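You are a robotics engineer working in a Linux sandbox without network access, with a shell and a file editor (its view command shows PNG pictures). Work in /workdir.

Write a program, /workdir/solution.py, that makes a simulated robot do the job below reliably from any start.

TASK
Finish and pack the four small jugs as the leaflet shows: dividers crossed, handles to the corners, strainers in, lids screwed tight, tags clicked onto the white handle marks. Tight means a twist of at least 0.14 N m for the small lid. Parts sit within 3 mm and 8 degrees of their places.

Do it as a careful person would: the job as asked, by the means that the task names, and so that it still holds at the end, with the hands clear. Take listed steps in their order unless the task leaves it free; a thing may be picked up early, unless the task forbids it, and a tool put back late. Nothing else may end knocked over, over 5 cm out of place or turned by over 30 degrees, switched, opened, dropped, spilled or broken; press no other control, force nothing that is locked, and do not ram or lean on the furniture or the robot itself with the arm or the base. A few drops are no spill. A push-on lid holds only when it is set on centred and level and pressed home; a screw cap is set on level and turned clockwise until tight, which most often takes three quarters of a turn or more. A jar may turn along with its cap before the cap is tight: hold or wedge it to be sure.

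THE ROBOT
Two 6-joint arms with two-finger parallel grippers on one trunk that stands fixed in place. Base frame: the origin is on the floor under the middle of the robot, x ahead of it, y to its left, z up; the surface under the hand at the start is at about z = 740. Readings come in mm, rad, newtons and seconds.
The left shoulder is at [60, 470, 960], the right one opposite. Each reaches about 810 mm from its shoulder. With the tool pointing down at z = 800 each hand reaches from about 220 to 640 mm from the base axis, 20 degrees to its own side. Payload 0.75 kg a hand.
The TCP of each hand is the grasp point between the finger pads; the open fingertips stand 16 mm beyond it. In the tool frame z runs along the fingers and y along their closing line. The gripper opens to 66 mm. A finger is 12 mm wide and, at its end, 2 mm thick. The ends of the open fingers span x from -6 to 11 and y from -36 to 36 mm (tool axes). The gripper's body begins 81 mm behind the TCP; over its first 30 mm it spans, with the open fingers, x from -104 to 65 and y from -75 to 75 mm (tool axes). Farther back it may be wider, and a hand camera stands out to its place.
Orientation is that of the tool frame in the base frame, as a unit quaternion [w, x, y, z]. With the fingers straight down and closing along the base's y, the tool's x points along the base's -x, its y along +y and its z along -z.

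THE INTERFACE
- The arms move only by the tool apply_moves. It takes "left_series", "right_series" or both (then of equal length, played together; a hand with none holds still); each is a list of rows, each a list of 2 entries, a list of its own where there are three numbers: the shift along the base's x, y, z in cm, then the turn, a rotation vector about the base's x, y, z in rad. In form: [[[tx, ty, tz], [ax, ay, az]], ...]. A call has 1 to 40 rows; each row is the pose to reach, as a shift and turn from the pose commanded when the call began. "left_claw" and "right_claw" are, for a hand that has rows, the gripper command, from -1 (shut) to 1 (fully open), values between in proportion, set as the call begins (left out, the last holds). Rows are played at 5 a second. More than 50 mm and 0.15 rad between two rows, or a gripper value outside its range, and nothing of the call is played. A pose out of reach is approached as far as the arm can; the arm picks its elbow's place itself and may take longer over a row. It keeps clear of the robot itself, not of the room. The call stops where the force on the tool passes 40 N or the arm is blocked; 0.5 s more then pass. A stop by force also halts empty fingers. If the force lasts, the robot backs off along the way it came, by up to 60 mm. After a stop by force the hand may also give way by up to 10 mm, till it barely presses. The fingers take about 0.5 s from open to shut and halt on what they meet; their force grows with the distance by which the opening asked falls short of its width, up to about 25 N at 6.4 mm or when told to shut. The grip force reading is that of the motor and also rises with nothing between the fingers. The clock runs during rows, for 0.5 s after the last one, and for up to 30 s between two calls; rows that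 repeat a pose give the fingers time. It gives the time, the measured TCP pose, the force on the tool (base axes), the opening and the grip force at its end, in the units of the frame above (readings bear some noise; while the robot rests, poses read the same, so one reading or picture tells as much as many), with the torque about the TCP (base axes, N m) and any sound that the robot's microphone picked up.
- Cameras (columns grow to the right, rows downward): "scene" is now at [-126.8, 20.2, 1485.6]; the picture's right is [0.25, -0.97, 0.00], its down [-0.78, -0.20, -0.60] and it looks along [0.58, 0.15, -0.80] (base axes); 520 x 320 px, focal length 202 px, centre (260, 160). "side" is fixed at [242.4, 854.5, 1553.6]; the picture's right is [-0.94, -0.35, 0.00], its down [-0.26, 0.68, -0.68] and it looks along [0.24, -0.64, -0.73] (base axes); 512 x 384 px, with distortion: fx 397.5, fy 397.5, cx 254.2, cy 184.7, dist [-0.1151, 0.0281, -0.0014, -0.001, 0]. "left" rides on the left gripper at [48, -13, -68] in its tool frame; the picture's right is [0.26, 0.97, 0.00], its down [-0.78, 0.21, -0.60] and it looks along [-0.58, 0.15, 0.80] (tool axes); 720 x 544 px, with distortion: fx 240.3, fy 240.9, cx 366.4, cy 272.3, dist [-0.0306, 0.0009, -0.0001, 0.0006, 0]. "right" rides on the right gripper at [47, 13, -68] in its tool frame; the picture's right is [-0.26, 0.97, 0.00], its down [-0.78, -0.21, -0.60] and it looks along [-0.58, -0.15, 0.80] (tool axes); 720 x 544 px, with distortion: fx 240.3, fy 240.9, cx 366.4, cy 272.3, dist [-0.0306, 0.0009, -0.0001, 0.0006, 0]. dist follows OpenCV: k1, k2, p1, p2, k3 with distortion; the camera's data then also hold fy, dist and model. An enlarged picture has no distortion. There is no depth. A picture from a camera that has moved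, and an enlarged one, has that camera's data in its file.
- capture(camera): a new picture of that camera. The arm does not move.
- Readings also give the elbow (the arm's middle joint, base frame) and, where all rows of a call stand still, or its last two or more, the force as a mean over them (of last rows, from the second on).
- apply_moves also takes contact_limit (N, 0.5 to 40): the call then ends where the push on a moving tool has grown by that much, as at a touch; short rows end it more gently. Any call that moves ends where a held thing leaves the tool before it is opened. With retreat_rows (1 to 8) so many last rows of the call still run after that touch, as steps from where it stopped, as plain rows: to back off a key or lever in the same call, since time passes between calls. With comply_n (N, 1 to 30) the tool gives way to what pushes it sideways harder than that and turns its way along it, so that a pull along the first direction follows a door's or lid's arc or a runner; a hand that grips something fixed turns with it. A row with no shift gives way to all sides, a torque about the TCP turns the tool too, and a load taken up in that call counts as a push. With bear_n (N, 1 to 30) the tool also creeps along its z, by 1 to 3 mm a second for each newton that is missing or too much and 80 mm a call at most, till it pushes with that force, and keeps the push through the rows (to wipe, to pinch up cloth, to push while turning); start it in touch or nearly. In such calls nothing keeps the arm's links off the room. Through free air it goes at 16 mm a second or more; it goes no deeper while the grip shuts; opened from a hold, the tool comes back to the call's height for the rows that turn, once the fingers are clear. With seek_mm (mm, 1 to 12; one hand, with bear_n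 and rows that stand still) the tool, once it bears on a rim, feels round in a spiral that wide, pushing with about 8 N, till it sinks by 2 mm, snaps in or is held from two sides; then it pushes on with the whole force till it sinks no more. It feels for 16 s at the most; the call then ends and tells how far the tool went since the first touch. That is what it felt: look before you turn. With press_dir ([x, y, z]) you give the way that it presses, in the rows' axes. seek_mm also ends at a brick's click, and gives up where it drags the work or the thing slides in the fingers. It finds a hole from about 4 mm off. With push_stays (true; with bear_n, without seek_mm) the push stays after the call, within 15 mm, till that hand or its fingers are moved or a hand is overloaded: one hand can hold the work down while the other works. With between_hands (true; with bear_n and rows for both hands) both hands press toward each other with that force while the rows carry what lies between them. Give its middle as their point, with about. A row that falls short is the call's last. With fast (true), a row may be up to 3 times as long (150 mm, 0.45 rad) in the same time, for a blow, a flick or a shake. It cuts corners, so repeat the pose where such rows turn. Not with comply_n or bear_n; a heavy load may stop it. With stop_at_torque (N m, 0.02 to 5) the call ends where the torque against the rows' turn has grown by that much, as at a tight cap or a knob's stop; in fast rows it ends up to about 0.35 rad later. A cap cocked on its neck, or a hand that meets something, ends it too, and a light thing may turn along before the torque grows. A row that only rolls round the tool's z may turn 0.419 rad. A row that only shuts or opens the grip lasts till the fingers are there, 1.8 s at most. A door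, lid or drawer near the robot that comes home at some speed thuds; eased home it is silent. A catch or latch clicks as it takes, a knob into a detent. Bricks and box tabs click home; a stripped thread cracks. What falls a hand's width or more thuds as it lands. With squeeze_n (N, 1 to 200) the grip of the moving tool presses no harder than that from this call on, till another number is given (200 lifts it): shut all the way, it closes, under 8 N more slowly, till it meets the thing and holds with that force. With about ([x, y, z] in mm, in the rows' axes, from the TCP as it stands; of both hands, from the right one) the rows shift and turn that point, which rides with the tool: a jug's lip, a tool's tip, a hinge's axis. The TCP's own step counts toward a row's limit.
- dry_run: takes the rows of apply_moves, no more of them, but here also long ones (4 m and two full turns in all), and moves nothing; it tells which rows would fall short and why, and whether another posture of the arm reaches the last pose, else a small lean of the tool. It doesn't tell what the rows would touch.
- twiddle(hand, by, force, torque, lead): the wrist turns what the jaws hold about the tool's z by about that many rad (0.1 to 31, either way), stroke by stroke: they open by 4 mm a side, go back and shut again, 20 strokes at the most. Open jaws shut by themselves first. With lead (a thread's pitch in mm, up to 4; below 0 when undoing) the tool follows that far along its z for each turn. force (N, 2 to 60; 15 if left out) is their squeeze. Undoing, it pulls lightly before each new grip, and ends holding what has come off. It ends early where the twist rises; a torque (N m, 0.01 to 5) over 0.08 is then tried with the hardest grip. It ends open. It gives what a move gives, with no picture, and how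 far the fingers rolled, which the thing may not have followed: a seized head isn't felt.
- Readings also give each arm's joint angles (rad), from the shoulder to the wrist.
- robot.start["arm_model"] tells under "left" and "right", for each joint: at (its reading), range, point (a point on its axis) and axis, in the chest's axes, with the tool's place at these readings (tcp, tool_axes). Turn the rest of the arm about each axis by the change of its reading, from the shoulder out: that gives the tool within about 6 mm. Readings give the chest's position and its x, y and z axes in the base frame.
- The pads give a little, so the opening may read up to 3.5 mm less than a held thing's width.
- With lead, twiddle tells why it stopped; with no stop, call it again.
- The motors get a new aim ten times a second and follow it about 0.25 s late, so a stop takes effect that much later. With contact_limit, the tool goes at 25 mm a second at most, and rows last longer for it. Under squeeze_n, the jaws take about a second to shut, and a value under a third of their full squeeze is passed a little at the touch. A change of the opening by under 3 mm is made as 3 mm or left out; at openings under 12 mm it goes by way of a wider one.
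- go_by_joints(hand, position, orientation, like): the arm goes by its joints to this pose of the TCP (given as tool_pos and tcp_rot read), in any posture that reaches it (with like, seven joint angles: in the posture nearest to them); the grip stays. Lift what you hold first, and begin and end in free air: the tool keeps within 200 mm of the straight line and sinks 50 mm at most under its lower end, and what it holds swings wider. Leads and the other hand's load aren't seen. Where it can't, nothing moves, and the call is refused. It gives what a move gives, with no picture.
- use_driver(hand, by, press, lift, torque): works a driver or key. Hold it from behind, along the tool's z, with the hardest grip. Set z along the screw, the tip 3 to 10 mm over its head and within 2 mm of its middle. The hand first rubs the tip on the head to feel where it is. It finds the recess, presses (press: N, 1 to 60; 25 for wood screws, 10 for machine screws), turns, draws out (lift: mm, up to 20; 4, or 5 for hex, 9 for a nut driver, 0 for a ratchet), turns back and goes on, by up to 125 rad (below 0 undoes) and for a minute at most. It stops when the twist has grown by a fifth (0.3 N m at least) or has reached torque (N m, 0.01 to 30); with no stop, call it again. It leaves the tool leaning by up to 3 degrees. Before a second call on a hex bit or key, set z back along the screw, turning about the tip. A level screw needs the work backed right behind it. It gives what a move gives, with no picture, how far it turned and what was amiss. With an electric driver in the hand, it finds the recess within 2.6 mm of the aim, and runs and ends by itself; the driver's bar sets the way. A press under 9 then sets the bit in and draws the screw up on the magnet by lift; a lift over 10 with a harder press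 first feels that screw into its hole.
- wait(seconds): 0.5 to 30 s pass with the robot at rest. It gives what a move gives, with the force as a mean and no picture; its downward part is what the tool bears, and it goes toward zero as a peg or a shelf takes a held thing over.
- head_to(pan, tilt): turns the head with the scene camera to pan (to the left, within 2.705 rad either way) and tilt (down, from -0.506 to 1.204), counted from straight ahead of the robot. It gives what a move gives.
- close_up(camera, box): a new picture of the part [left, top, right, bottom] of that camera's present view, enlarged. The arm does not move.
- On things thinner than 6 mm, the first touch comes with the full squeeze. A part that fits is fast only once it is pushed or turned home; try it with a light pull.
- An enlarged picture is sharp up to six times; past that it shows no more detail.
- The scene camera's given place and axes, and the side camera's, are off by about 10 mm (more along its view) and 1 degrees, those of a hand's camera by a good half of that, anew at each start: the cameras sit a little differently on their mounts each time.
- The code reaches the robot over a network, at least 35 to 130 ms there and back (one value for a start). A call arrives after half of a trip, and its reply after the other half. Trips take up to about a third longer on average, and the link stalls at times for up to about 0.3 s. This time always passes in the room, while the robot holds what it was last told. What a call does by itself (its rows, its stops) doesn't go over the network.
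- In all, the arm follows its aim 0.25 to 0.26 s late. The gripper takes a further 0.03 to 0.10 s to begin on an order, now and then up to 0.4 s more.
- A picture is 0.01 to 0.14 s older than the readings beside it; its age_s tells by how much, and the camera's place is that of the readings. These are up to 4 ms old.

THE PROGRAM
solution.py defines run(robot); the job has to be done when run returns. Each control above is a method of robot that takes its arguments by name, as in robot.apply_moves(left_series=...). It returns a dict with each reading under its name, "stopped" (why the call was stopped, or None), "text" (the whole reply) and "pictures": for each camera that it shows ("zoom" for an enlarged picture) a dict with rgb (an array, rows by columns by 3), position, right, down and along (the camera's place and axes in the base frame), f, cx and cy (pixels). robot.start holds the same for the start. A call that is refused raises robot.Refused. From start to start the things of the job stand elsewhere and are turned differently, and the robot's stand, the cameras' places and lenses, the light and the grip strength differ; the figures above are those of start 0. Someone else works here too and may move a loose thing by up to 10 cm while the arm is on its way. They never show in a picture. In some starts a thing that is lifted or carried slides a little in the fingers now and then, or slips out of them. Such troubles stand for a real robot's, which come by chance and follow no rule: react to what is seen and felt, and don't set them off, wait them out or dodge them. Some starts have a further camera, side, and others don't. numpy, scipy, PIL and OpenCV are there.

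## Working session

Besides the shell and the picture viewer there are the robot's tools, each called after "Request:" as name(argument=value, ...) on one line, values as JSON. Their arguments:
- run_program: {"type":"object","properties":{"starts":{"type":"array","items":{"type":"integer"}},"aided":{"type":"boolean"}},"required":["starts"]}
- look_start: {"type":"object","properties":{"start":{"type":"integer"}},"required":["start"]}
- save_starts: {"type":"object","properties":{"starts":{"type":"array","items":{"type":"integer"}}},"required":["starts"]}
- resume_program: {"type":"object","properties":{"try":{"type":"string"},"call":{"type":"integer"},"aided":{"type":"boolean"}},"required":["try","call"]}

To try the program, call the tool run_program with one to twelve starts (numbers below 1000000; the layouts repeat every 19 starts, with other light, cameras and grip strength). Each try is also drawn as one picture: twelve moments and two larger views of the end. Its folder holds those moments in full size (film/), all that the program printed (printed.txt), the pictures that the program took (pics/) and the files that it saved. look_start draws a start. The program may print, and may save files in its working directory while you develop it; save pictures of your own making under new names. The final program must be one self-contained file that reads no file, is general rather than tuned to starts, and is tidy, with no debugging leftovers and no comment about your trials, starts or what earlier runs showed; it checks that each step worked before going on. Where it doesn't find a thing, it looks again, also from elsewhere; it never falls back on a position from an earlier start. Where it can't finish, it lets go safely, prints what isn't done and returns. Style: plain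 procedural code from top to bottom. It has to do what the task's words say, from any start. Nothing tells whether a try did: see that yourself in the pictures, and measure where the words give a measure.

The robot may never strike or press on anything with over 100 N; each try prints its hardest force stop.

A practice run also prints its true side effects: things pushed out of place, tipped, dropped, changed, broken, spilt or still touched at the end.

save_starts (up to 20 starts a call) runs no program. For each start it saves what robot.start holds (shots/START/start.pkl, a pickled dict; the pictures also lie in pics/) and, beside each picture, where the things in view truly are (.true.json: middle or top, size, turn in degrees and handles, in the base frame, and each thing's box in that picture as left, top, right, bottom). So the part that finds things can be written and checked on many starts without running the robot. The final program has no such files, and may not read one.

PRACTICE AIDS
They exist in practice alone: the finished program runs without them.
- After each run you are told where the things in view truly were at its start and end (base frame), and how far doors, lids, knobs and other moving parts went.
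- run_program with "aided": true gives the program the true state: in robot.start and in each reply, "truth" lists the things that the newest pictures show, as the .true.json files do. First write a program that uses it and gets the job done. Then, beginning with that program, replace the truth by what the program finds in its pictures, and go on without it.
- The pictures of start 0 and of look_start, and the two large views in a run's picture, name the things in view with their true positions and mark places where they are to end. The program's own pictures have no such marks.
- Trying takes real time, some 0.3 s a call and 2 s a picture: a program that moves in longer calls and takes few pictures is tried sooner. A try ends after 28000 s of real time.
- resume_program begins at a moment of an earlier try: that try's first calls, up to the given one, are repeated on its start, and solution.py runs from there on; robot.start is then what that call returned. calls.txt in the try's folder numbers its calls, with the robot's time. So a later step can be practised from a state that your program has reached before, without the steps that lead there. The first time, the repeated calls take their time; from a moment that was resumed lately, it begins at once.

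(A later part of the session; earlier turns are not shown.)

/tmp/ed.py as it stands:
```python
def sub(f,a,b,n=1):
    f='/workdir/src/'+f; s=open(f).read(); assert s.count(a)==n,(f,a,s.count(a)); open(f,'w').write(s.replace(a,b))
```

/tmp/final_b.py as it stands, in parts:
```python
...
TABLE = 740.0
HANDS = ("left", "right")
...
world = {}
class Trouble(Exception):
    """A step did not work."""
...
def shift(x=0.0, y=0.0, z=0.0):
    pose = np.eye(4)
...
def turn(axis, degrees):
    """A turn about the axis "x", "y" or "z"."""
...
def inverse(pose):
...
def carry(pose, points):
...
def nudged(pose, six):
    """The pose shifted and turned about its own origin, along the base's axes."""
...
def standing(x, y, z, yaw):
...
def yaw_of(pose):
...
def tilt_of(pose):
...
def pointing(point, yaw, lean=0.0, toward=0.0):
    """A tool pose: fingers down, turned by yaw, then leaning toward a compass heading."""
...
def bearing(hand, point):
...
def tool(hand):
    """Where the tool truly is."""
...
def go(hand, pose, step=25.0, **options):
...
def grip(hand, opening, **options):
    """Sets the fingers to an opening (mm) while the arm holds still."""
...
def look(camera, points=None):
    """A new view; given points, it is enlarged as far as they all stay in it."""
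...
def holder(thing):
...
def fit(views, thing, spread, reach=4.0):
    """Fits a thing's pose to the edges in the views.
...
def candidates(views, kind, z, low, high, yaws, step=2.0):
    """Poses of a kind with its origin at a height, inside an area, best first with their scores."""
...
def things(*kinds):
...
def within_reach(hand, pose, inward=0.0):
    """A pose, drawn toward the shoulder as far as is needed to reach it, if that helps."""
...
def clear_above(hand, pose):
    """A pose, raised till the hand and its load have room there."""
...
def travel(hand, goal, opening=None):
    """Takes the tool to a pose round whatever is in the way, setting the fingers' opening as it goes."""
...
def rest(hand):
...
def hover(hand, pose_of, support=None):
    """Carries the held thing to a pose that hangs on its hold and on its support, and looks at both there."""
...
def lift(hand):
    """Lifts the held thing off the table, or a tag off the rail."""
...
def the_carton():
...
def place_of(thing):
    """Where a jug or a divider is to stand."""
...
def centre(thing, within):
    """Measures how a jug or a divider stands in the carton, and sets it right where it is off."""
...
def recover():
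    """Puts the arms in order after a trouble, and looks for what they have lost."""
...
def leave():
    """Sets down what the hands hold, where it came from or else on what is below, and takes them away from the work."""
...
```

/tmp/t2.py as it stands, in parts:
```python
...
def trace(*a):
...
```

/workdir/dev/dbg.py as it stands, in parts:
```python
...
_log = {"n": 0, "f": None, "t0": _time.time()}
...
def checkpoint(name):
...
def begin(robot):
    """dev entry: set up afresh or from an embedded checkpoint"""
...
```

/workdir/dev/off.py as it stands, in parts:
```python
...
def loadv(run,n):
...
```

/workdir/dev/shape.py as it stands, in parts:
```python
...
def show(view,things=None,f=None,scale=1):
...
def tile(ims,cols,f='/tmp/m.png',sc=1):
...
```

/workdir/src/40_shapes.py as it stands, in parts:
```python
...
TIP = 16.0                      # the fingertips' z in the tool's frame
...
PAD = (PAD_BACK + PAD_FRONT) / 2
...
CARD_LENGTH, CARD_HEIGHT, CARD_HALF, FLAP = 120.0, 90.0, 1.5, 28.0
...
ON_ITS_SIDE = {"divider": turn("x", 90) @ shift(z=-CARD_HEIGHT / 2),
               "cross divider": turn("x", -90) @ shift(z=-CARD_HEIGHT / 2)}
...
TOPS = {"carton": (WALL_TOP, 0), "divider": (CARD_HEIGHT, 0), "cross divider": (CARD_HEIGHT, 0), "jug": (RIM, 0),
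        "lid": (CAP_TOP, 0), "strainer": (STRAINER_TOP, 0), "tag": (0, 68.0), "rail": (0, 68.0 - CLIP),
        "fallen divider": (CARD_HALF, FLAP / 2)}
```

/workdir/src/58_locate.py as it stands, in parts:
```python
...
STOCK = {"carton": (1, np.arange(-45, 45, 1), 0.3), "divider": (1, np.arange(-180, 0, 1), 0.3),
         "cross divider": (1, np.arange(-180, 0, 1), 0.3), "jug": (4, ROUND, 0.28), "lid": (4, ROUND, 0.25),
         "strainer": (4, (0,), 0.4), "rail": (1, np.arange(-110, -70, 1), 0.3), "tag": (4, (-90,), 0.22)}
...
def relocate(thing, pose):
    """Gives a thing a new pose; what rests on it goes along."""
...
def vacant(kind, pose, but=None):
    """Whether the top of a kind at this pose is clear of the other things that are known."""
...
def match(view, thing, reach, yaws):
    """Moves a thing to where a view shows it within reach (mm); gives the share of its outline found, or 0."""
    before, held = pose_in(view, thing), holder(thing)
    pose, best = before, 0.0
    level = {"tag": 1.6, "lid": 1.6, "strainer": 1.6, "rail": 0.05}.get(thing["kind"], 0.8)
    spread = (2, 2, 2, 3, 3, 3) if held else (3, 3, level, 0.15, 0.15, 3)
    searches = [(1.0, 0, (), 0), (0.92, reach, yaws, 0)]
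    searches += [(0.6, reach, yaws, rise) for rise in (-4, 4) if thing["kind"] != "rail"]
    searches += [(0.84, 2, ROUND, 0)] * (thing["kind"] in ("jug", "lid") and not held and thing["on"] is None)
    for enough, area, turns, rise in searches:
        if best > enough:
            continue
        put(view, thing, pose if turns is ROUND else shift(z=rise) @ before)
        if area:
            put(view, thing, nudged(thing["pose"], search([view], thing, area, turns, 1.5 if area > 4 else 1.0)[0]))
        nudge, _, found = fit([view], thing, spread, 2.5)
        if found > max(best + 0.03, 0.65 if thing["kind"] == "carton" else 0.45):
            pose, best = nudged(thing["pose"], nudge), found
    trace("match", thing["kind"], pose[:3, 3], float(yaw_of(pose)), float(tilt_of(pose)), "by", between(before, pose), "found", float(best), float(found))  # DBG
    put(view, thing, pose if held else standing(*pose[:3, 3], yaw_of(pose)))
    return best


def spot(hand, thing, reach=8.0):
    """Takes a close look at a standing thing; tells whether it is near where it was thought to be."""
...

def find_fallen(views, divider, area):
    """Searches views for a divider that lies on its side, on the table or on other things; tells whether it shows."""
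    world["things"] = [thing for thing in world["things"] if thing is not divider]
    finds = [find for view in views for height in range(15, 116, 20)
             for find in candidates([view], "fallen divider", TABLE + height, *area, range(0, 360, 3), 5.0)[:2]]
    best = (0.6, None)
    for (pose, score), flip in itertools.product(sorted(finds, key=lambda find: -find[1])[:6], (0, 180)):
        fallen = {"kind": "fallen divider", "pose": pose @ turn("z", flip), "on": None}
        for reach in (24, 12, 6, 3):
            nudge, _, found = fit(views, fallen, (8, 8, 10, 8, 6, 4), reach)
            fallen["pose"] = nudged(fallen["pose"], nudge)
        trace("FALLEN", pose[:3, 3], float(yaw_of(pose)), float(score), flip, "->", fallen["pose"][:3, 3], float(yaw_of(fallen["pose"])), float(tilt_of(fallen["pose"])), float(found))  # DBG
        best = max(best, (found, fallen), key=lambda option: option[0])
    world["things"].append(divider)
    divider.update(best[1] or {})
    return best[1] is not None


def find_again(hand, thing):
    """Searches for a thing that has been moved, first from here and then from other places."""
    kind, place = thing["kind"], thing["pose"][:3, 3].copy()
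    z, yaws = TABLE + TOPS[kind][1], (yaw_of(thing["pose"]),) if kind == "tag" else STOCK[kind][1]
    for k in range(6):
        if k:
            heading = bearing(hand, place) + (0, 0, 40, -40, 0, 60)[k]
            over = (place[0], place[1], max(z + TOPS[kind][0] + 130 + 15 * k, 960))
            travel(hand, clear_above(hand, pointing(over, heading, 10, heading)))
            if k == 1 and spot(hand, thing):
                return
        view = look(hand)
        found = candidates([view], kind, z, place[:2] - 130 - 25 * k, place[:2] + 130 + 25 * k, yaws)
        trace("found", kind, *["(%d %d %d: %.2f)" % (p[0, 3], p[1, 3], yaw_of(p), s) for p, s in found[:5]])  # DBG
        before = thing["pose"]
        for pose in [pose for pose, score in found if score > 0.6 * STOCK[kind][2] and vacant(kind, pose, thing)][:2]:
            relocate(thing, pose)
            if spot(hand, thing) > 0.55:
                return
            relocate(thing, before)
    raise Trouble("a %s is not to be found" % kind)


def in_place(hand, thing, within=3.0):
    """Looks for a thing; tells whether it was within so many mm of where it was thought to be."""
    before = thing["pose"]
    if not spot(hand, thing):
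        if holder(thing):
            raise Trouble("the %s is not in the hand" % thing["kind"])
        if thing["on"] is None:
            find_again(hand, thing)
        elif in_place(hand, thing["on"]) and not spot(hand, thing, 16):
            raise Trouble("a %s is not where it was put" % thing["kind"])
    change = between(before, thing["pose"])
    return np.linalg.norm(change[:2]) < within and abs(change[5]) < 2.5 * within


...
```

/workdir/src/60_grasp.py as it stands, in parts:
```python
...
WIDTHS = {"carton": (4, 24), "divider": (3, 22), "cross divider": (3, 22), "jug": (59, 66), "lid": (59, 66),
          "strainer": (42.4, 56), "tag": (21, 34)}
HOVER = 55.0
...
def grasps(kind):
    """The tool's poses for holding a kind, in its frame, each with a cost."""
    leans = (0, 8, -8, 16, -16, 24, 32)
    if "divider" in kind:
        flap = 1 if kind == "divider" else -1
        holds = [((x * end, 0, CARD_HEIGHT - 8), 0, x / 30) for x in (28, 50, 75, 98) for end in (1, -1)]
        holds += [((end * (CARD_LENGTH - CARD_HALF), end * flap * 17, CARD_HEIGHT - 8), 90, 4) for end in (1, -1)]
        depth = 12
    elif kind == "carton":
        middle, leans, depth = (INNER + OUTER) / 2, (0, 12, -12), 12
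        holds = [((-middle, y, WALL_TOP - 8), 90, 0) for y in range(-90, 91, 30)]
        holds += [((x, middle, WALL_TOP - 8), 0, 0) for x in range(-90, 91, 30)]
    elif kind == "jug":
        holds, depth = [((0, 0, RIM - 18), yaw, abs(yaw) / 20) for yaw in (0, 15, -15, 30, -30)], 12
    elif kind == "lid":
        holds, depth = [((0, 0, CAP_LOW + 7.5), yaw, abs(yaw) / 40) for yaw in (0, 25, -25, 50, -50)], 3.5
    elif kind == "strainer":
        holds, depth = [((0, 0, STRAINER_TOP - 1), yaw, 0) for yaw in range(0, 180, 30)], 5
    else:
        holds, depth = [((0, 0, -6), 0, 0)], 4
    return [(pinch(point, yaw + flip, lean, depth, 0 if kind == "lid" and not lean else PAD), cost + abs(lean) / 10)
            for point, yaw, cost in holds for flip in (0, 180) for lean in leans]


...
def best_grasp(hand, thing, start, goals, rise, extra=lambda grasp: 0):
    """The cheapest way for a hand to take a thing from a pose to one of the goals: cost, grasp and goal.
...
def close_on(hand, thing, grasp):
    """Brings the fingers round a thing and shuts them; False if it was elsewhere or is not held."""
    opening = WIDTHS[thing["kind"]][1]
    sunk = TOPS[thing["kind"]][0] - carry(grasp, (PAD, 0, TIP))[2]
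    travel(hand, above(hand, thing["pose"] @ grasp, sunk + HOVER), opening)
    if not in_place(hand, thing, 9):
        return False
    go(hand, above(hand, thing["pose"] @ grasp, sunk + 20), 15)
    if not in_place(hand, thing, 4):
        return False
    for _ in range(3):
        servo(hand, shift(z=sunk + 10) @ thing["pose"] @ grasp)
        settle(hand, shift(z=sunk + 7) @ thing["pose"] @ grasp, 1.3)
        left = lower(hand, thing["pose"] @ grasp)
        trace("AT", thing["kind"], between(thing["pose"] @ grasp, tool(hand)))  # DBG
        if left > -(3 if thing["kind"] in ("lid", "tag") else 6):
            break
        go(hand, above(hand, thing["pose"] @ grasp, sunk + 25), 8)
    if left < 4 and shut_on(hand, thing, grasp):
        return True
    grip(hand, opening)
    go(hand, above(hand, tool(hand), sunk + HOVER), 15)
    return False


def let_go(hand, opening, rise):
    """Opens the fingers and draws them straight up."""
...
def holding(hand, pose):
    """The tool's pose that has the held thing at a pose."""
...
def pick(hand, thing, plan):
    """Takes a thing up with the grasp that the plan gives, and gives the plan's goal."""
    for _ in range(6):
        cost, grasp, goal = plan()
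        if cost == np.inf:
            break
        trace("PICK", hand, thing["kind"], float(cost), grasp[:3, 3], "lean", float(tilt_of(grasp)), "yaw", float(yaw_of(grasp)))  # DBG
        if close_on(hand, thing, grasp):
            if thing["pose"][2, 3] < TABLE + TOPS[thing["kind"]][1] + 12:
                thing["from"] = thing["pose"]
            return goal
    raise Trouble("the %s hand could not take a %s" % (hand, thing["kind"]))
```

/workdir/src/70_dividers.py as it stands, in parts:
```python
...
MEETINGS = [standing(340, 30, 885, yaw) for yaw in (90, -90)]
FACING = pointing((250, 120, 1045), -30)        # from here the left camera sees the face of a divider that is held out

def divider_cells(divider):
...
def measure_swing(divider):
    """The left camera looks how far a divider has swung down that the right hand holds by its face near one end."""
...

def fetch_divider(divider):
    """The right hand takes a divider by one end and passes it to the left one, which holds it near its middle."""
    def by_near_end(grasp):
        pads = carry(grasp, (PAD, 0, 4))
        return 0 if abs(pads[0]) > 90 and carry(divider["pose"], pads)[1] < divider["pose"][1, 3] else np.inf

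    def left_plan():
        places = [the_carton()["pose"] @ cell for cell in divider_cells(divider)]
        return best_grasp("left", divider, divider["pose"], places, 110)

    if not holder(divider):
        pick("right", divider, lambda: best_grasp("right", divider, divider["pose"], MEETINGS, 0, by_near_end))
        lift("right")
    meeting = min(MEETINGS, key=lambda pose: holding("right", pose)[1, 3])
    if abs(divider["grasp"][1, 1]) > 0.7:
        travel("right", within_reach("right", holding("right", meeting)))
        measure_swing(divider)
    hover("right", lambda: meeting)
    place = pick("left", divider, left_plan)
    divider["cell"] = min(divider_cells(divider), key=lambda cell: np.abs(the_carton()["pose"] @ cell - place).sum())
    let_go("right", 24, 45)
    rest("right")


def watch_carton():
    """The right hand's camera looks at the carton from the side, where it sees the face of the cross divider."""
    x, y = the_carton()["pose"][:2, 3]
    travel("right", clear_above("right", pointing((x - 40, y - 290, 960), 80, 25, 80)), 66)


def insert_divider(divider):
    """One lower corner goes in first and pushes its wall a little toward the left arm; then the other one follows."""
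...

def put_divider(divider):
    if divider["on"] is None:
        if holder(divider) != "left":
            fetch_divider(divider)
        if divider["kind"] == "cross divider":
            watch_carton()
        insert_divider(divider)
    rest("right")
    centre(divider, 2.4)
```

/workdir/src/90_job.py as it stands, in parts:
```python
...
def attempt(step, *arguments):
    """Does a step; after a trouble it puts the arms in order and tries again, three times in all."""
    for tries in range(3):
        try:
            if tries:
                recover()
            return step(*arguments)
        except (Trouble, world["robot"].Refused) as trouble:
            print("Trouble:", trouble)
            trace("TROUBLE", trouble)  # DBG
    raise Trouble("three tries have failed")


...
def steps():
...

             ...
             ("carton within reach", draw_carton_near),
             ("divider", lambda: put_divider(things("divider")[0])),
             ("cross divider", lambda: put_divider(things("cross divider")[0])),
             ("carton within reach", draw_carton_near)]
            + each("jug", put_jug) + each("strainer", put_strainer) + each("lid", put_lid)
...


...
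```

```bash
cd /workdir; python - <<'E'
exec(open('/tmp/ed.py').read())
s=open('src/58_locate.py').read()
a=s.index('def find_again('); b=s.index('def in_place(')
s=s[:a]+'''def find_standing(hand, thing, view, area):
    """Searches a view for a thing that stands somewhere in an area; tells whether a close look shows it there."""
    kind, before = thing["kind"], thing["pose"]
    yaws = (yaw_of(before),) if kind == "tag" else STOCK[kind][1]
    found = candidates([view], kind, TABLE + TOPS[kind][1], *area, yaws)
    trace("found", kind, *["(%d %d %d: %.2f)" % (p[0, 3], p[1, 3], yaw_of(p), s) for p, s in found[:5]])  # DBG
    for pose in [pose for pose, score in found if score > 0.6 * STOCK[kind][2] and vacant(kind, pose, thing)][:2]:
        relocate(thing, pose)
        if spot(hand, thing) > 0.55:
            return True
        relocate(thing, before)
    return False


def find_again(hand, thing):
    """Searches for a thing that has been moved or has fallen over, first from here and then from other places."""
    kind, place, views = thing["kind"], thing["pose"][:3, 3].copy(), []
    for k in range(6):
        if k:
            heading = bearing(hand, place) + (0, 0, 40, -40, 0, 60)[k]
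            over = (place[0], place[1], max(TABLE + sum(TOPS[kind]) + 130 + 15 * k, 960))
            travel(hand, clear_above(hand, pointing(over, heading, 10, heading)))
            if k == 1 and spot(hand, thing):
                return
        views.append(look(hand))
        area = (place[:2] - 130 - 25 * k, place[:2] + 130 + 25 * k)
        if kind in STOCK and find_standing(hand, thing, views[-1], area):
            return
        if "divider" in kind and k >= 3 and find_fallen(views[-4:], thing, area):
            return
    raise Trouble("a %s is not to be found" % kind)


'''+s[b:]
open('src/58_locate.py','w').write(s)
sub('58_locate.py','''    spread = (2, 2, 2, 3, 3, 3) if held else (3, 3, level, 0.15, 0.15, 3)
''','''    tilting = held or thing["kind"] == "fallen divider"
    spread = (2, 2, 2, 3, 3, 3) if tilting else (3, 3, level, 0.15, 0.15, 3)
''')
sub('58_locate.py','''pose if held else standing(''','''pose if tilting else standing(''')
sub('60_grasp.py','''"strainer": (42.4, 56), "tag": (21, 34)}''','''"strainer": (42.4, 56), "tag": (21, 34), "fallen divider": (3, 22)}''')
sub('60_grasp.py','''    if "divider" in kind:
        flap =''','''    if kind == "fallen divider":
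        leans, depth = (0, 15, -15, 30, -30, 42, -42), 12
        holds = [((CARD_LENGTH - CARD_HALF, y, FLAP - 9), 90, abs(y) / 30) for y in (0, 25, -25)]
    elif "divider" in kind:
        flap =''')
sub('60_grasp.py','''    sunk = TOPS[thing["kind"]][0] - carry(grasp, (PAD, 0, TIP))[2]
''','''    sunk = (FLAP if thing["kind"] == "fallen divider" else TOPS[thing["kind"]][0]) - carry(grasp, (PAD, 0, TIP))[2]
''')
sub('60_grasp.py','''    if not in_place(hand, thing, 9):
        return False''','''    if not in_place(hand, thing, 9):
        return False''')
sub('58_locate.py','''    before = thing["pose"]
    if not spot(hand, thing):''','''    before, kind = thing["pose"], thing["kind"]
    if not spot(hand, thing):''')
sub('58_locate.py','''    return np.linalg.norm(change[:2]) < within and abs(change[5]) < 2.5 * within''','''    return np.linalg.norm(change[:2]) < within and abs(change[5]) < 2.5 * within and thing["kind"] == kind''')
sub('60_grasp.py','''    for _ in range(6):
        cost, grasp, goal = plan()
''','''    kind = thing["kind"]
    for _ in range(6):
        if thing["kind"] != kind:
            raise Trouble("a %s has fallen over" % kind)
        cost, grasp, goal = plan()
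''')
sub('60_grasp.py','''            if thing["pose"][2, 3] < TABLE + TOPS[thing["kind"]][1] + 12:''','''            if kind in STOCK and thing["pose"][2, 3] < TABLE + TOPS[kind][1] + 12:''')
sub('60_grasp.py','''could not take a %s" % (hand, thing["kind"]))''','''could not take a %s" % (hand, kind))''')
sub('70_dividers.py','''FACING =''','''# For a hand that holds a divider by a flap from the side, it is held out askew.
ASKEW = {"left": [standing(340, 30, 905, yaw) for yaw in (120, -60)],
         "right": [standing(340, 30, 895, yaw) for yaw in (60, -120)]}
FACING =''')
s=open('src/70_dividers.py').read()
a=s.index('def fetch_divider('); b=s.index('def watch_carton(')
s=s[:a]+'''def meeting_for(hand):
    """Where a hand holds its divider out to the other one."""
    meetings = ASKEW[hand] if tilt_of(world[hand]["held"]["grasp"]) > 40 else MEETINGS
    return min(meetings, key=lambda pose: np.linalg.norm(holding(hand, pose)[:3, 3] - world[hand]["shoulder"]))


def raise_divider(divider, kind):
    """The hand that can takes a fallen divider by the flap that points up; it then serves as that kind of divider."""
    def plan(hand):
        goals = [meeting @ inverse(ON_ITS_SIDE[kind]) for meeting in ASKEW[hand]]
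        return best_grasp(hand, divider, divider["pose"], goals, 0)

    if not holder(divider):
        for hand in HANDS:
            rest(hand)
        hand = min(HANDS, key=lambda hand: plan(hand)[0] + 4 * (hand == "left"))
        pick(hand, divider, lambda: plan(hand))
        lift(hand)
    divider.update(kind=kind, pose=divider["pose"] @ ON_ITS_SIDE[kind], grasp=divider["grasp"] @ ON_ITS_SIDE[kind])


def fetch_divider(divider):
    """The right hand takes a divider by one end and passes it to the left one, which holds it near its middle."""
    def by_near_end(grasp):
        pads = carry(grasp, (PAD, 0, 4))
        return 0 if abs(pads[0]) > 90 and carry(divider["pose"], pads)[1] < divider["pose"][1, 3] else np.inf

    def left_plan():
        places = [the_carton()["pose"] @ cell for cell in divider_cells(divider)]
        return best_grasp("left", divider, divider["pose"], places, 110)

    giver = holder(divider)
    if giver == "left":
        hover("left", lambda: meeting_for("left"))
    if giver != "right":
        pick("right", divider, lambda: best_grasp("right", divider, divider["pose"], MEETINGS, 0, by_near_end))
        if giver:
            let_go("left", 24, 45)
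            rest("left")
        else:
            lift("right")
    meeting = meeting_for("right")
    if abs(divider["grasp"][1, 1]) > 0.7:
        travel("right", within_reach("right", holding("right", meeting)))
        measure_swing(divider)
    hover("right", lambda: meeting)
    place = pick("left", divider, left_plan)
    divider["cell"] = min(divider_cells(divider), key=lambda cell: np.abs(the_carton()["pose"] @ cell - place).sum())
    let_go("right", 24, 45)
    rest("right")


'''+s[b:]
a=s.index('def put_divider(')
s=s[:a]+'''def put_divider(kind):
    divider = (things(kind) + things("fallen divider"))[0]
    if divider["kind"] != kind:
        raise_divider(divider, kind)
    if divider["on"] is None:
        if holder(divider) != "left" or tilt_of(divider["grasp"]) > 40:
            fetch_divider(divider)
        if kind == "cross divider":
            watch_carton()
        insert_divider(divider)
    rest("right")
    centre(divider, 2.4)
'''
open('src/70_dividers.py','w').write(s)
sub('90_job.py','''             ("divider", lambda: put_divider(things("divider")[0])),
             ("cross divider", lambda: put_divider(things("cross divider")[0])),
''','''             ("divider", put_divider, "divider"),
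             ("cross divider", put_divider, "cross divider"),
''')
sub('90_job.py','''    """Does a step; after a trouble it puts the arms in order and tries again, three times in all."""
    for tries in range(3):''','''    """Does a step; after a trouble it puts the arms in order and tries again, four times in all."""
    for tries in range(4):''')
sub('90_job.py','three tries have failed','four tries have failed')
E
grep -n "def let_go" -A10 src/60_grasp.py | head -14; ls runs/072_start80/cp*
```

```text
172:def let_go(hand, opening, rise):
173-    """Opens the fingers and draws them straight up."""
174-    thing, world[hand]["held"] = world[hand]["held"], None
175-    if thing:
176-        relocate(thing, standing(*thing["pose"][:3, 3], yaw_of(thing["pose"])))
177-    if grip(hand, opening) < opening - 3:
178-        go(hand, shift(z=6) @ tool(hand))
179-        grip(hand, opening)
180-    go(hand, above(hand, tool(hand), rise), 8)
181-
182-
runs/072_start80/cp_s01.pkl
runs/072_start80/cp_s02.pkl
runs/072_start80/cp_s03.pkl
runs/072_start80/cp_s04.pkl
```

```bash
cd /workdir; cat > dev/drop.py <<'E'
def drop(hand):
    grip(hand,14); world['robot'].wait(seconds=1); grip(hand,0)
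def run(robot):
    d=begin(robot); kind=_KIND
    for where in _DROPS:
        trace('STEP',where)
        try:
            div=(things(kind)+things('fallen divider'))[0]
            if div['kind']!=kind: raise_divider(div,kind)
            if where in ('meeting','lift','mid') and not holder(div):
                pick("right", div, lambda: best_grasp("right", div, div["pose"], MEETINGS, 0, lambda g: 0 if abs(carry(g,(PAD,0,4))[0])>90 and carry(div['pose']@g,(PAD,0,4))[1]<div['pose'][1,3] else np.inf)); lift('right')
                if where=='meeting': travel('right',holding('right',meeting_for('right')))
                if where=='mid': travel('right',holding('right',standing(450,-60,850,yaw_of(div['pose']))))
                drop('right')
            else:
                fetch_divider(div); print('handed over',where,int(world['reply']['t']))
                if where=='end': break
                if where=='carton': travel('left',within_reach('left',holding('left',place_of(div)@shift(0,0,125))))
                elif where!='here': travel('left',within_reach('left',holding('left',standing(*where[:3],yaw_of(div['pose'])+where[3]))))
                drop('left')
            recover(); print('found',div['kind'],div['pose'][:3,3].round(),round(yaw_of(div['pose'])),round(tilt_of(div['pose'])),int(world['reply']['t']))
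        except Trouble as t:
            print('TROUBLE',where,t); trace('STOPPED',_tb.format_exc())
            try: recover()
            except Trouble as t: print('TROUBLE again',t); break
        checkpoint('d%d'%_log['call'])
    leave()
_KIND='divider'
E
python mk.py dev/drop.py runs/072_start80/cp_s02.pkl "_DROPS=['meeting',(400,-20,860,20),'carton','end']"
```

```text
resume at call 49
2517 lines
```

Request:
resume_program(try="072_start80", call=49)

```text
start 80: the program crashed; ended at 286 s after 97 calls; force stops 0; side effects: none; picture: runs/073_start80/film.png
truly, at the start (base frame, mm): display carton middle [473.0, 220.0, 790.0], turned -90.0 degrees; card divider middle [525.0, -91.0, 785.0], turned -91.0 degrees; card divider middle [607.0, -93.0, 785.0], turned -94.0 degrees; small jug middle [338.0, 416.0, 826.0], turned -10.0 degrees; tea strainer middle [397.0, 20.0, 767.0], turned -90.0 degrees; small jug middle [336.0, 530.0, 826.0], turned 1.0 degrees; tea strainer middle [397.0, -55.0, 767.0], turned -86.0 degrees; small jug middle [528.0, 442.0, 826.0], turned -18.0 degrees; tea strainer middle [397.0, -141.0, 767.0], turned -95.0 degrees; small jug middle [554.0, 622.0, 826.0], turned 24.0 degrees; tea strainer middle [404.0, -220.0, 767.0], turned -76.0 degrees; small lid middle [311.0, 36.0, 756.0], turned 38.0 degrees; clip tag middle [460.0, -14.0, 780.0], turned -90.0 degrees; small lid middle [311.0, -52.0, 756.0], turned 32.0 degrees; clip tag middle [460.0, -68.0, 780.0], turned -90.0 degrees; small lid middle [312.0, -141.0, 756.0], turned 43.0 degrees
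truly, at the end (base frame, mm): display carton middle [468.0, 226.0, 790.0], turned -90.0 degrees; card divider middle [386.0, -22.0, 861.0], turned -101.0 degrees; card divider middle [607.0, -93.0, 785.0], turned -94.0 degrees; small jug middle [338.0, 416.0, 826.0], turned -10.0 degrees; tea strainer middle [397.0, 20.0, 767.0], turned -90.0 degrees; small jug middle [336.0, 530.0, 826.0], turned 1.0 degrees; tea strainer middle [397.0, -55.0, 767.0], turned -86.0 degrees; small jug middle [528.0, 442.0, 826.0], turned -18.0 degrees; tea strainer middle [397.0, -141.0, 767.0], turned -95.0 degrees; small jug middle [554.0, 622.0, 826.0], turned 24.0 degrees; tea strainer middle [404.0, -220.0, 767.0], turned -76.0 degrees; small lid middle [311.0, 38.0, 756.0], turned 35.0 degrees; clip tag middle [460.0, -14.0, 780.0], turned -90.0 degrees; small lid middle [311.0, -52.0, 756.0], turned 32.0 degrees; clip tag middle [460.0, -68.0, 780.0], turned -90.0 degrees; small lid middle [312.0, -141.0, 756.0], turned 43.0 degrees
found fallen divider [288.  18. 776.] -91 3 177
handed over (400, -20, 860, 20) 226
TROUBLE (400, -20, 860, 20) a divider is not to be found
Traceback (most recent call last):
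  File "solution.py", line 2509, in run
    recover(); print('found',div['kind'],div['pose'][:3,3].round(),round(yaw_of(div['pose'])),round(tilt_of(div['pose'])),int(world['reply']['t']))
    ~~~~~~~^^
  File "solution.py", line 2340, in recover
    find_lost(*world["lost"][0])
    ~~~~~~~~~^^^^^^^^^^^^^^^^^^^
  File "solution.py", line 2315, in find_lost
    in_place(hand, thing)
    ~~~~~~~~^^^^^^^^^^^^^
  File "solution.py", line 1404, in in_place
    find_again(hand, thing)
    ~~~~~~~~~~^^^^^^^^^^^^^
  File "solution.py", line 1394, in find_again
    raise Trouble("a %s is not to be found" % kind)
<run_path>.Trouble: a divider is not to be found

During handling of the above exception, another exception occurred:

Traceback (most recent call last):
  File "solution.py", line 2511, in run
    print('TROUBLE',where,t); trace('STOPPED',_tb.format_exc())
                                              ^^^
NameError: name '_tb' is not defined
```

View /workdir/runs/073_start80/film.png

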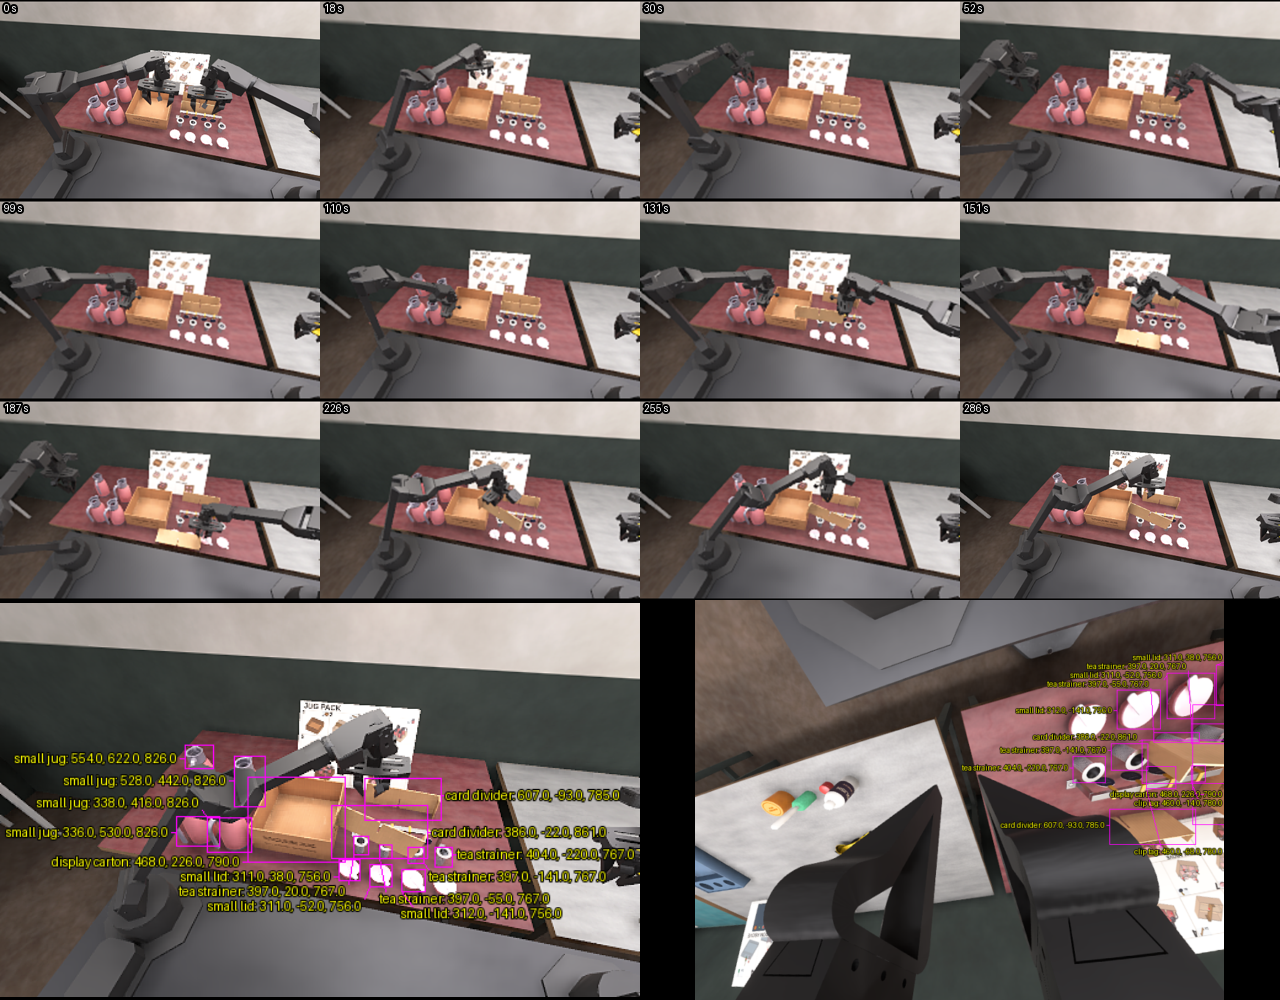

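```bash
cd /workdir; grep -E "STEP|PICK|AT |hold|FALLEN|match" runs/073_start80/log.txt | cut -c1-170 | grep -v "FALLEN.* 0\.[0-4][0-9]$" | head -40
```

```text
113.1 STEP meeting
113.1 PICK right divider 3.27 [101.42   0.    86.  ] lean 0.00 yaw 180.00
117.2 match divider [528.01 -91.61 741.29] -90.32 0.02 by [-0.61 -0.44 -0.43  0.02  0.    0.12] found 0.98 0.98
118.9 match divider [528.01 -90.97 741.44] -90.34 0.01 by [-0.01  0.64  0.15 -0.01  0.   -0.02] found 0.91 0.91
124.0 AT divider [-0.71 -1.11 -3.73 -0.02  0.76 -0.25]
143.2 match divider [337.99  27.48 740.  ] -89.68 0.00 by [0. 0. 0. 0. 0. 0.] found 0.00 0.11
143.2 match divider [329.99 -94.52 740.  ] -1.00 0.00 by [0. 0. 0. 0. 0. 0.] found 0.00 0.14
143.2 match divider [263.99  25.48 740.  ] -92.00 0.00 by [0. 0. 0. 0. 0. 0.] found 0.00 0.41
151.2 match divider [337.99  27.48 740.  ] -89.68 0.00 by [0. 0. 0. 0. 0. 0.] found 0.00 0.04
151.2 match divider [440.99 -37.52 740.  ] -90.00 0.00 by [0. 0. 0. 0. 0. 0.] found 0.00 0.26
151.2 match divider [440.99 -91.52 740.  ] -90.00 0.00 by [0. 0. 0. 0. 0. 0.] found 0.00 0.15
156.1 match divider [451.99  79.48 740.  ] 180.00 0.00 by [0. 0. 0. 0. 0. 0.] found 0.00 0.17
156.1 match divider [381.99  79.48 740.  ] 180.00 0.00 by [0. 0. 0. 0. 0. 0.] found 0.00 0.14
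161.4 match divider [438.99 -29.52 740.  ] -89.00 0.00 by [0. 0. 0. 0. 0. 0.] found 0.00 0.28
161.4 match divider [438.99 -77.52 740.  ] -90.00 0.00 by [0. 0. 0. 0. 0. 0.] found 0.00 0.22
161.4 FALLEN [287.99  17.48 775.  ] -93.00 0.36 0 -> [288.47  17.51 776.  ] -90.98 3.25 0.93
161.4 FALLEN [287.99  17.48 775.  ] -90.00 0.34 0 -> [288.48  17.51 776.  ] -90.98 3.26 0.93
161.4 FALLEN [287.99  17.48 775.  ] -90.00 0.28 0 -> [288.48  17.51 776.  ] -90.98 3.26 0.93
161.4 FALLEN [287.99  17.48 775.  ] -90.00 0.28 0 -> [288.48  17.51 776.  ] -90.98 3.26 0.93
177.1 STEP (400, -20, 860, 20)
181.3 PICK right fallen divider 0.67 [118.5    3.42  23.  ] lean 0.00 yaw -90.00
185.2 match fallen divider [288.59  18.24 775.82] -90.97 2.82 by [ 0.11  0.72 -0.17 -0.37 -0.6   0.02] found 0.88 0.88
186.9 match fallen divider [288.45  18.68 775.55] -90.92 2.90 by [-0.14  0.45 -0.28  0.08  0.12  0.05] found 0.90 0.90
192.0 AT fallen divider [ 0.96 -0.26  0.33  0.13 -0.25 -0.23]
203.3 hold divider pose [341.27  28.93 894.44] -120.54 tilt 0.43 found 0.81
203.3 PICK left divider 0.93 [-24.57   0.    86.  ] lean 0.00 yaw 180.00
208.4 match divider [341.69  33.38 895.78] -121.04 0.85 by [ 0.03  4.49  0.78  0.03 -0.58 -0.48] found 0.81 0.81
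210.2 match divider [342.33  34.38 896.25] -121.04 0.93 by [ 0.32  0.81  0.28  0.03 -0.07  0.01] found 0.96 0.96
216.1 AT divider [-0.52 -0.55  1.31 -0.4  -0.31  0.2 ]
239.7 match divider [390.72 -10.57 740.  ] -100.93 0.00 by [0. 0. 0. 0. 0. 0.] found 0.00 0.27
239.7 match divider [398.72 -28.57 740.  ] -103.00 0.00 by [0. 0. 0. 0. 0. 0.] found 0.00 0.13
239.7 match divider [384.72 -92.57 740.  ] -103.00 0.00 by [0. 0. 0. 0. 0. 0.] found 0.00 0.30
244.8 match divider [390.72 -10.57 740.  ] -100.93 0.00 by [0. 0. 0. 0. 0. 0.] found 0.00 0.08
244.8 match divider [433.72  12.43 740.  ] -106.00 0.00 by [0. 0. 0. 0. 0. 0.] found 0.00 0.14
244.8 match divider [421.72 -29.57 740.  ] -106.00 0.00 by [0. 0. 0. 0. 0. 0.] found 0.00 0.10
249.7 match divider [410.72 -72.57 740.  ] -106.00 0.00 by [0. 0. 0. 0. 0. 0.] found 0.00 0.16
249.7 match divider [442.72  35.43 740.  ] -107.00 0.00 by [0. 0. 0. 0. 0. 0.] found 0.00 0.08
255.3 match divider [387.72 -83.57 740.  ] -103.00 0.00 by [0. 0. 0. 0. 0. 0.] found 0.00 0.37
255.3 match divider [399.72 -31.57 740.  ] -103.00 0.00 by [0. 0. 0. 0. 0. 0.] found 0.00 0.06
268.8 match divider [406.72 -60.57 740.  ] -105.00 0.00 by [0. 0. 0. 0. 0. 0.] found 0.00 0.11
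```

```bash
cd /workdir; python - <<'E'
exec(open('/tmp/ed.py').read())
s=open('src/58_locate.py').read()
a=s.index('def find_fallen('); b=s.index('def find_standing(')
s=s[:a]+'''def find_fallen(views, divider, area):
    """Searches views for a divider that lies on its side or is perched on other things; tells whether it shows."""
    world["things"] = [thing for thing in world["things"] if thing is not divider]
    tries = []
    for kind, flips in {divider["kind"]: (0,), "fallen divider": (0, 180)}.items():
        finds = [find for view in views for height in range(15, 116, 20)
                 for find in candidates([view], kind, TABLE + height, *area, range(0, 180 * len(flips), 3), 5.0)[:2]]
        tries += [{"kind": kind, "pose": pose @ turn("z", flip), "on": None, "fallen": True}
                  for pose, _ in sorted(finds, key=lambda find: -find[1])[:12 // len(flips)] for flip in flips]
    best, most = {}, 0.6
    for thing in tries:
        first = thing["pose"]  # DBG
        for reach in (24, 24, 12, 6, 3):
            nudge, _, found = fit(views, thing, (8, 8, 10, 8, 8, 4), reach)
            thing["pose"] = nudged(thing["pose"], nudge)
        trace("FALLEN", thing["kind"], first[:3, 3], float(yaw_of(first)), "->", thing["pose"][:3, 3], float(yaw_of(thing["pose"])), float(tilt_of(thing["pose"])), float(found))  # DBG
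        if found > most:
            best, most = thing, found
        if most > 0.85:
            break
    world["things"].append(divider)
    divider.update(best)
    return bool(best)


'''+s[b:]
open('src/58_locate.py','w').write(s)
sub('58_locate.py','''tilting = held or thing["kind"] == "fallen divider"''','''tilting = held or thing.get("fallen")''')
sub('58_locate.py','''    before, kind = thing["pose"], thing["kind"]
''','''    before, fallen = thing["pose"], thing.get("fallen")
''')
sub('58_locate.py',''' and thing["kind"] == kind''',''' and thing.get("fallen") == fallen''')
sub('60_grasp.py','''    kind = thing["kind"]
    for _ in range(6):
        if thing["kind"] != kind:
''','''    kind, fallen = thing["kind"], thing.get("fallen")
    for _ in range(6):
        if (thing["kind"], thing.get("fallen")) != (kind, fallen):
''')
sub('60_grasp.py','''if kind in STOCK and thing["pose"][2, 3] <''','''if not fallen and thing["pose"][2, 3] <''')
s=open('src/70_dividers.py').read()
a=s.index('def raise_divider('); b=s.index('def watch_carton(')
s=s[:a]+'''def take_by_end(divider):
    """The right hand takes an upright divider by the end that is toward it."""
    def by_near_end(grasp):
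        pads = carry(grasp, (PAD, 0, 4))
        return 0 if abs(pads[0]) > 90 and carry(divider["pose"], pads)[1] < divider["pose"][1, 3] else np.inf

    pick("right", divider, lambda: best_grasp("right", divider, divider["pose"], MEETINGS, 0, by_near_end))


def raise_divider(divider, kind):
    """Gets a fallen divider into the right hand, if need be by way of the left one.

    On its side it is taken by the flap that points up, and can be turned upright as either kind.
    """
    upright = np.eye(4) if divider["kind"] == kind else ON_ITS_SIDE[kind]

    def plan(hand):
        goals = MEETINGS if divider["kind"] == kind else [pose @ inverse(upright) for pose in ASKEW[hand]]
        return best_grasp(hand, divider, divider["pose"], goals, 0,
                          lambda grasp: np.inf if hand == "right" and abs(grasp[0, 3]) < 90 else 0)

    if not holder(divider):
        for hand in HANDS:
            rest(hand)
        hand = min(HANDS, key=lambda hand: plan(hand)[0] + 4 * (hand == "left"))
        pick(hand, divider, lambda: plan(hand))
        go(hand, clear_above(hand, tool(hand)), 10)
    divider.update(kind=kind, pose=divider["pose"] @ upright, grasp=divider["grasp"] @ upright)
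    if holder(divider) == "left":
        hover("left", lambda: meeting_for("left"))
        take_by_end(divider)
        let_go("left", 24, 45)
        rest("left")
    divider["fallen"] = False


def fetch_divider(divider):
    """The right hand takes a divider by one end and passes it to the left one, which holds it near its middle."""
    def left_plan():
        places = [the_carton()["pose"] @ cell for cell in divider_cells(divider)]
        return best_grasp("left", divider, divider["pose"], places, 110)

    if not holder(divider):
        take_by_end(divider)
        lift("right")
    meeting = meeting_for("right")
    if abs(divider["grasp"][1, 1]) > 0.7:
        travel("right", within_reach("right", holding("right", meeting)))
        measure_swing(divider)
    hover("right", lambda: meeting)
    place = pick("left", divider, left_plan)
    divider["cell"] = min(divider_cells(divider), key=lambda cell: np.abs(the_carton()["pose"] @ cell - place).sum())
    let_go("right", 24, 45)
    rest("right")


'''+s[b:]
open('src/70_dividers.py','w').write(s)
sub('70_dividers.py','''    if divider["kind"] != kind:
        raise_divider(divider, kind)
    if divider["on"] is None:
        if holder(divider) != "left" or tilt_of(divider["grasp"]) > 40:
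''','''    if divider.get("fallen"):
        raise_divider(divider, kind)
    if divider["on"] is None:
        if holder(divider) != "left":
''')
E
sed -i "s/if div\['kind'\]!=kind: raise_divider/if div.get('fallen'): raise_divider/; 1i import traceback as _tb" dev/drop.py
grep " view " runs/073_start80/log.txt | awk '$1>238 && $1<270' | tr '\n' '|'
cat > /tmp/t3.py <<'E'
exec(open('/workdir/dev/off.py').read()); exec(open('/workdir/dev/shape.py').read())
import json,time
_t=trace
def trace(*a):
    if a[0]=='FALLEN': _t(*a)
run='runs/'+sys.argv[1]; views=[loadv(run,int(n)) for n in sys.argv[2:]]
d=[t for t in world['things'] if 'divider' in t['kind'] and t['on'] is None][int(os.environ.get('K',0))]; place=d['pose'][:2,3]; t=time.time()
print(find_fallen(views,d,(place-205,place+205)),d['pose'][:3,3],time.time()-t)
tile([show(v) for v in views],2,sc=.8)
E
```

```text
239.7 view 42 left|239.7 view 43 left|239.7 view 44 left|239.7 view 45 left|244.8 view 46 left|244.8 view 47 left|244.8 view 48 left|244.8 view 49 left|249.7 view 50 left|249.7 view 51 left|249.7 view 52 left|255.3 view 53 left|255.3 view 54 left|255.3 view 55 left|268.8 view 56 left|268.8 view 57 left|268.8 view 58 left|
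```

```bash
cd /workdir; python - <<'E'
exec(open('/workdir/dev/off.py').read())
print([n for n in range(42,59) if loadv('runs/073_start80',n)['focus'][0]<260])
E
K=1 python /tmp/t3.py 073_start80 43 47 50 53
```

```text
[43, 47, 50, 53, 56]
FALLEN divider [390.72 -30.57 795.  ] 78.00 -> [390.07 -11.25 819.27] 78.91 11.37 0.81
FALLEN divider [420.72  14.43 775.  ] 75.00 -> [390.07 -11.25 819.27] 78.91 11.37 0.81
FALLEN divider [405.72  -0.57 795.  ] 75.00 -> [390.07 -11.25 819.26] 78.91 11.37 0.81
FALLEN divider [385.72 -30.57 815.  ] 78.00 -> [390.07 -11.25 819.26] 78.91 11.37 0.81
FALLEN divider [390.72 -10.57 815.  ] 75.00 -> [390.07 -11.25 819.26] 78.91 11.37 0.81
FALLEN divider [425.72   4.43 755.  ] 75.00 -> [413.41   5.03 758.99] 71.78 7.73 0.16
FALLEN divider [390.72 -45.57 775.  ] 78.00 -> [387.64 -28.55 811.77] 79.70 14.49 0.17
FALLEN divider [390.72 -60.57 755.  ] 78.00 -> [387.45 -30.35 810.65] 79.74 14.81 0.15
FALLEN divider [405.72 -35.57 775.  ] 72.00 -> [390.07 -11.25 819.26] 78.91 11.37 0.81
FALLEN divider [420.72  94.43 815.  ] 3.00 -> [432.29 100.21 799.79] -0.86 5.49 0.33
FALLEN divider [415.72 -35.57 755.  ] 75.00 -> [390.07 -11.25 819.26] 78.91 11.37 0.81
FALLEN divider [385.72 -75.57 755.  ] 78.00 -> [398.63 -94.67 731.19] 75.19 13.56 0.27
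FALLEN fallen divider [415.72  59.43 855.  ] 0.00 -> [408.47  60.11 847.07] -1.61 4.43 0.21
FALLEN fallen divider [415.72  59.43 855.  ] 180.00 -> [402.69  62.56 842.4 ] 179.15 10.99 0.19
FALLEN fallen divider [420.72 -85.57 815.  ] 90.00 -> [420.51 -82.46 807.21] 75.65 25.84 0.08
FALLEN fallen divider [420.72 -85.57 815.  ] -90.00 -> [420.84 -80.4  804.67] -96.60 18.53 0.13
FALLEN fallen divider [445.72 -90.57 835.  ] 75.00 -> [448.72 -84.32 845.99] 69.38 34.52 0.15
FALLEN fallen divider [445.72 -90.57 835.  ] -105.00 -> [452.84 -60.3  848.54] -122.68 44.05 0.11
FALLEN fallen divider [495.72 -25.57 815.  ] 90.00 -> [499.24 -13.21 810.6 ] 89.84 2.53 0.28
FALLEN fallen divider [495.72 -25.57 815.  ] -90.00 -> [502.09 -17.05 805.57] -92.65 7.09 0.13
FALLEN fallen divider [420.72 -40.57 815.  ] 90.00 -> [438.46  -8.3  772.04] 75.49 32.41 0.14
FALLEN fallen divider [420.72 -40.57 815.  ] -90.00 -> [425.24 -35.13 798.93] -92.91 11.74 0.16
FALLEN fallen divider [400.72  64.43 815.  ] 0.00 -> [397.73  62.64 843.05] -5.52 16.79 0.19
FALLEN fallen divider [400.72  64.43 815.  ] 180.00 -> [401.88  62.94 841.22] 178.98 12.44 0.19
True [390.07 -11.25 819.26] 35.88870573043823
```

View /tmp/m.png

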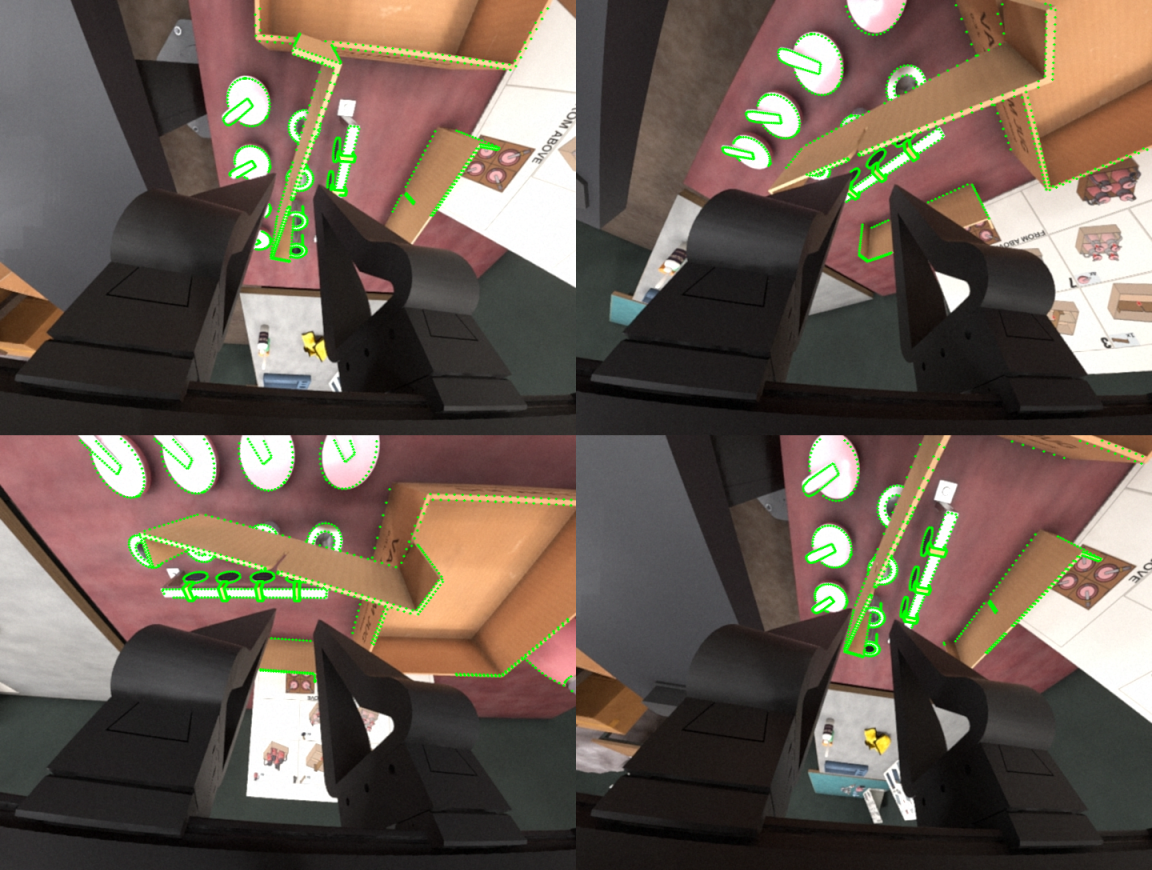

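```bash
cd /workdir; sed -i 's/if most > 0.85:/if most > 0.78:/' src/58_locate.py; python mk.py dev/drop.py runs/072_start80/cp_s02.pkl "_DROPS=[(400,-20,860,20),'carton','lift',(400,120,870,40),'mid','end']"
```

```text
resume at call 49
2535 lines
```

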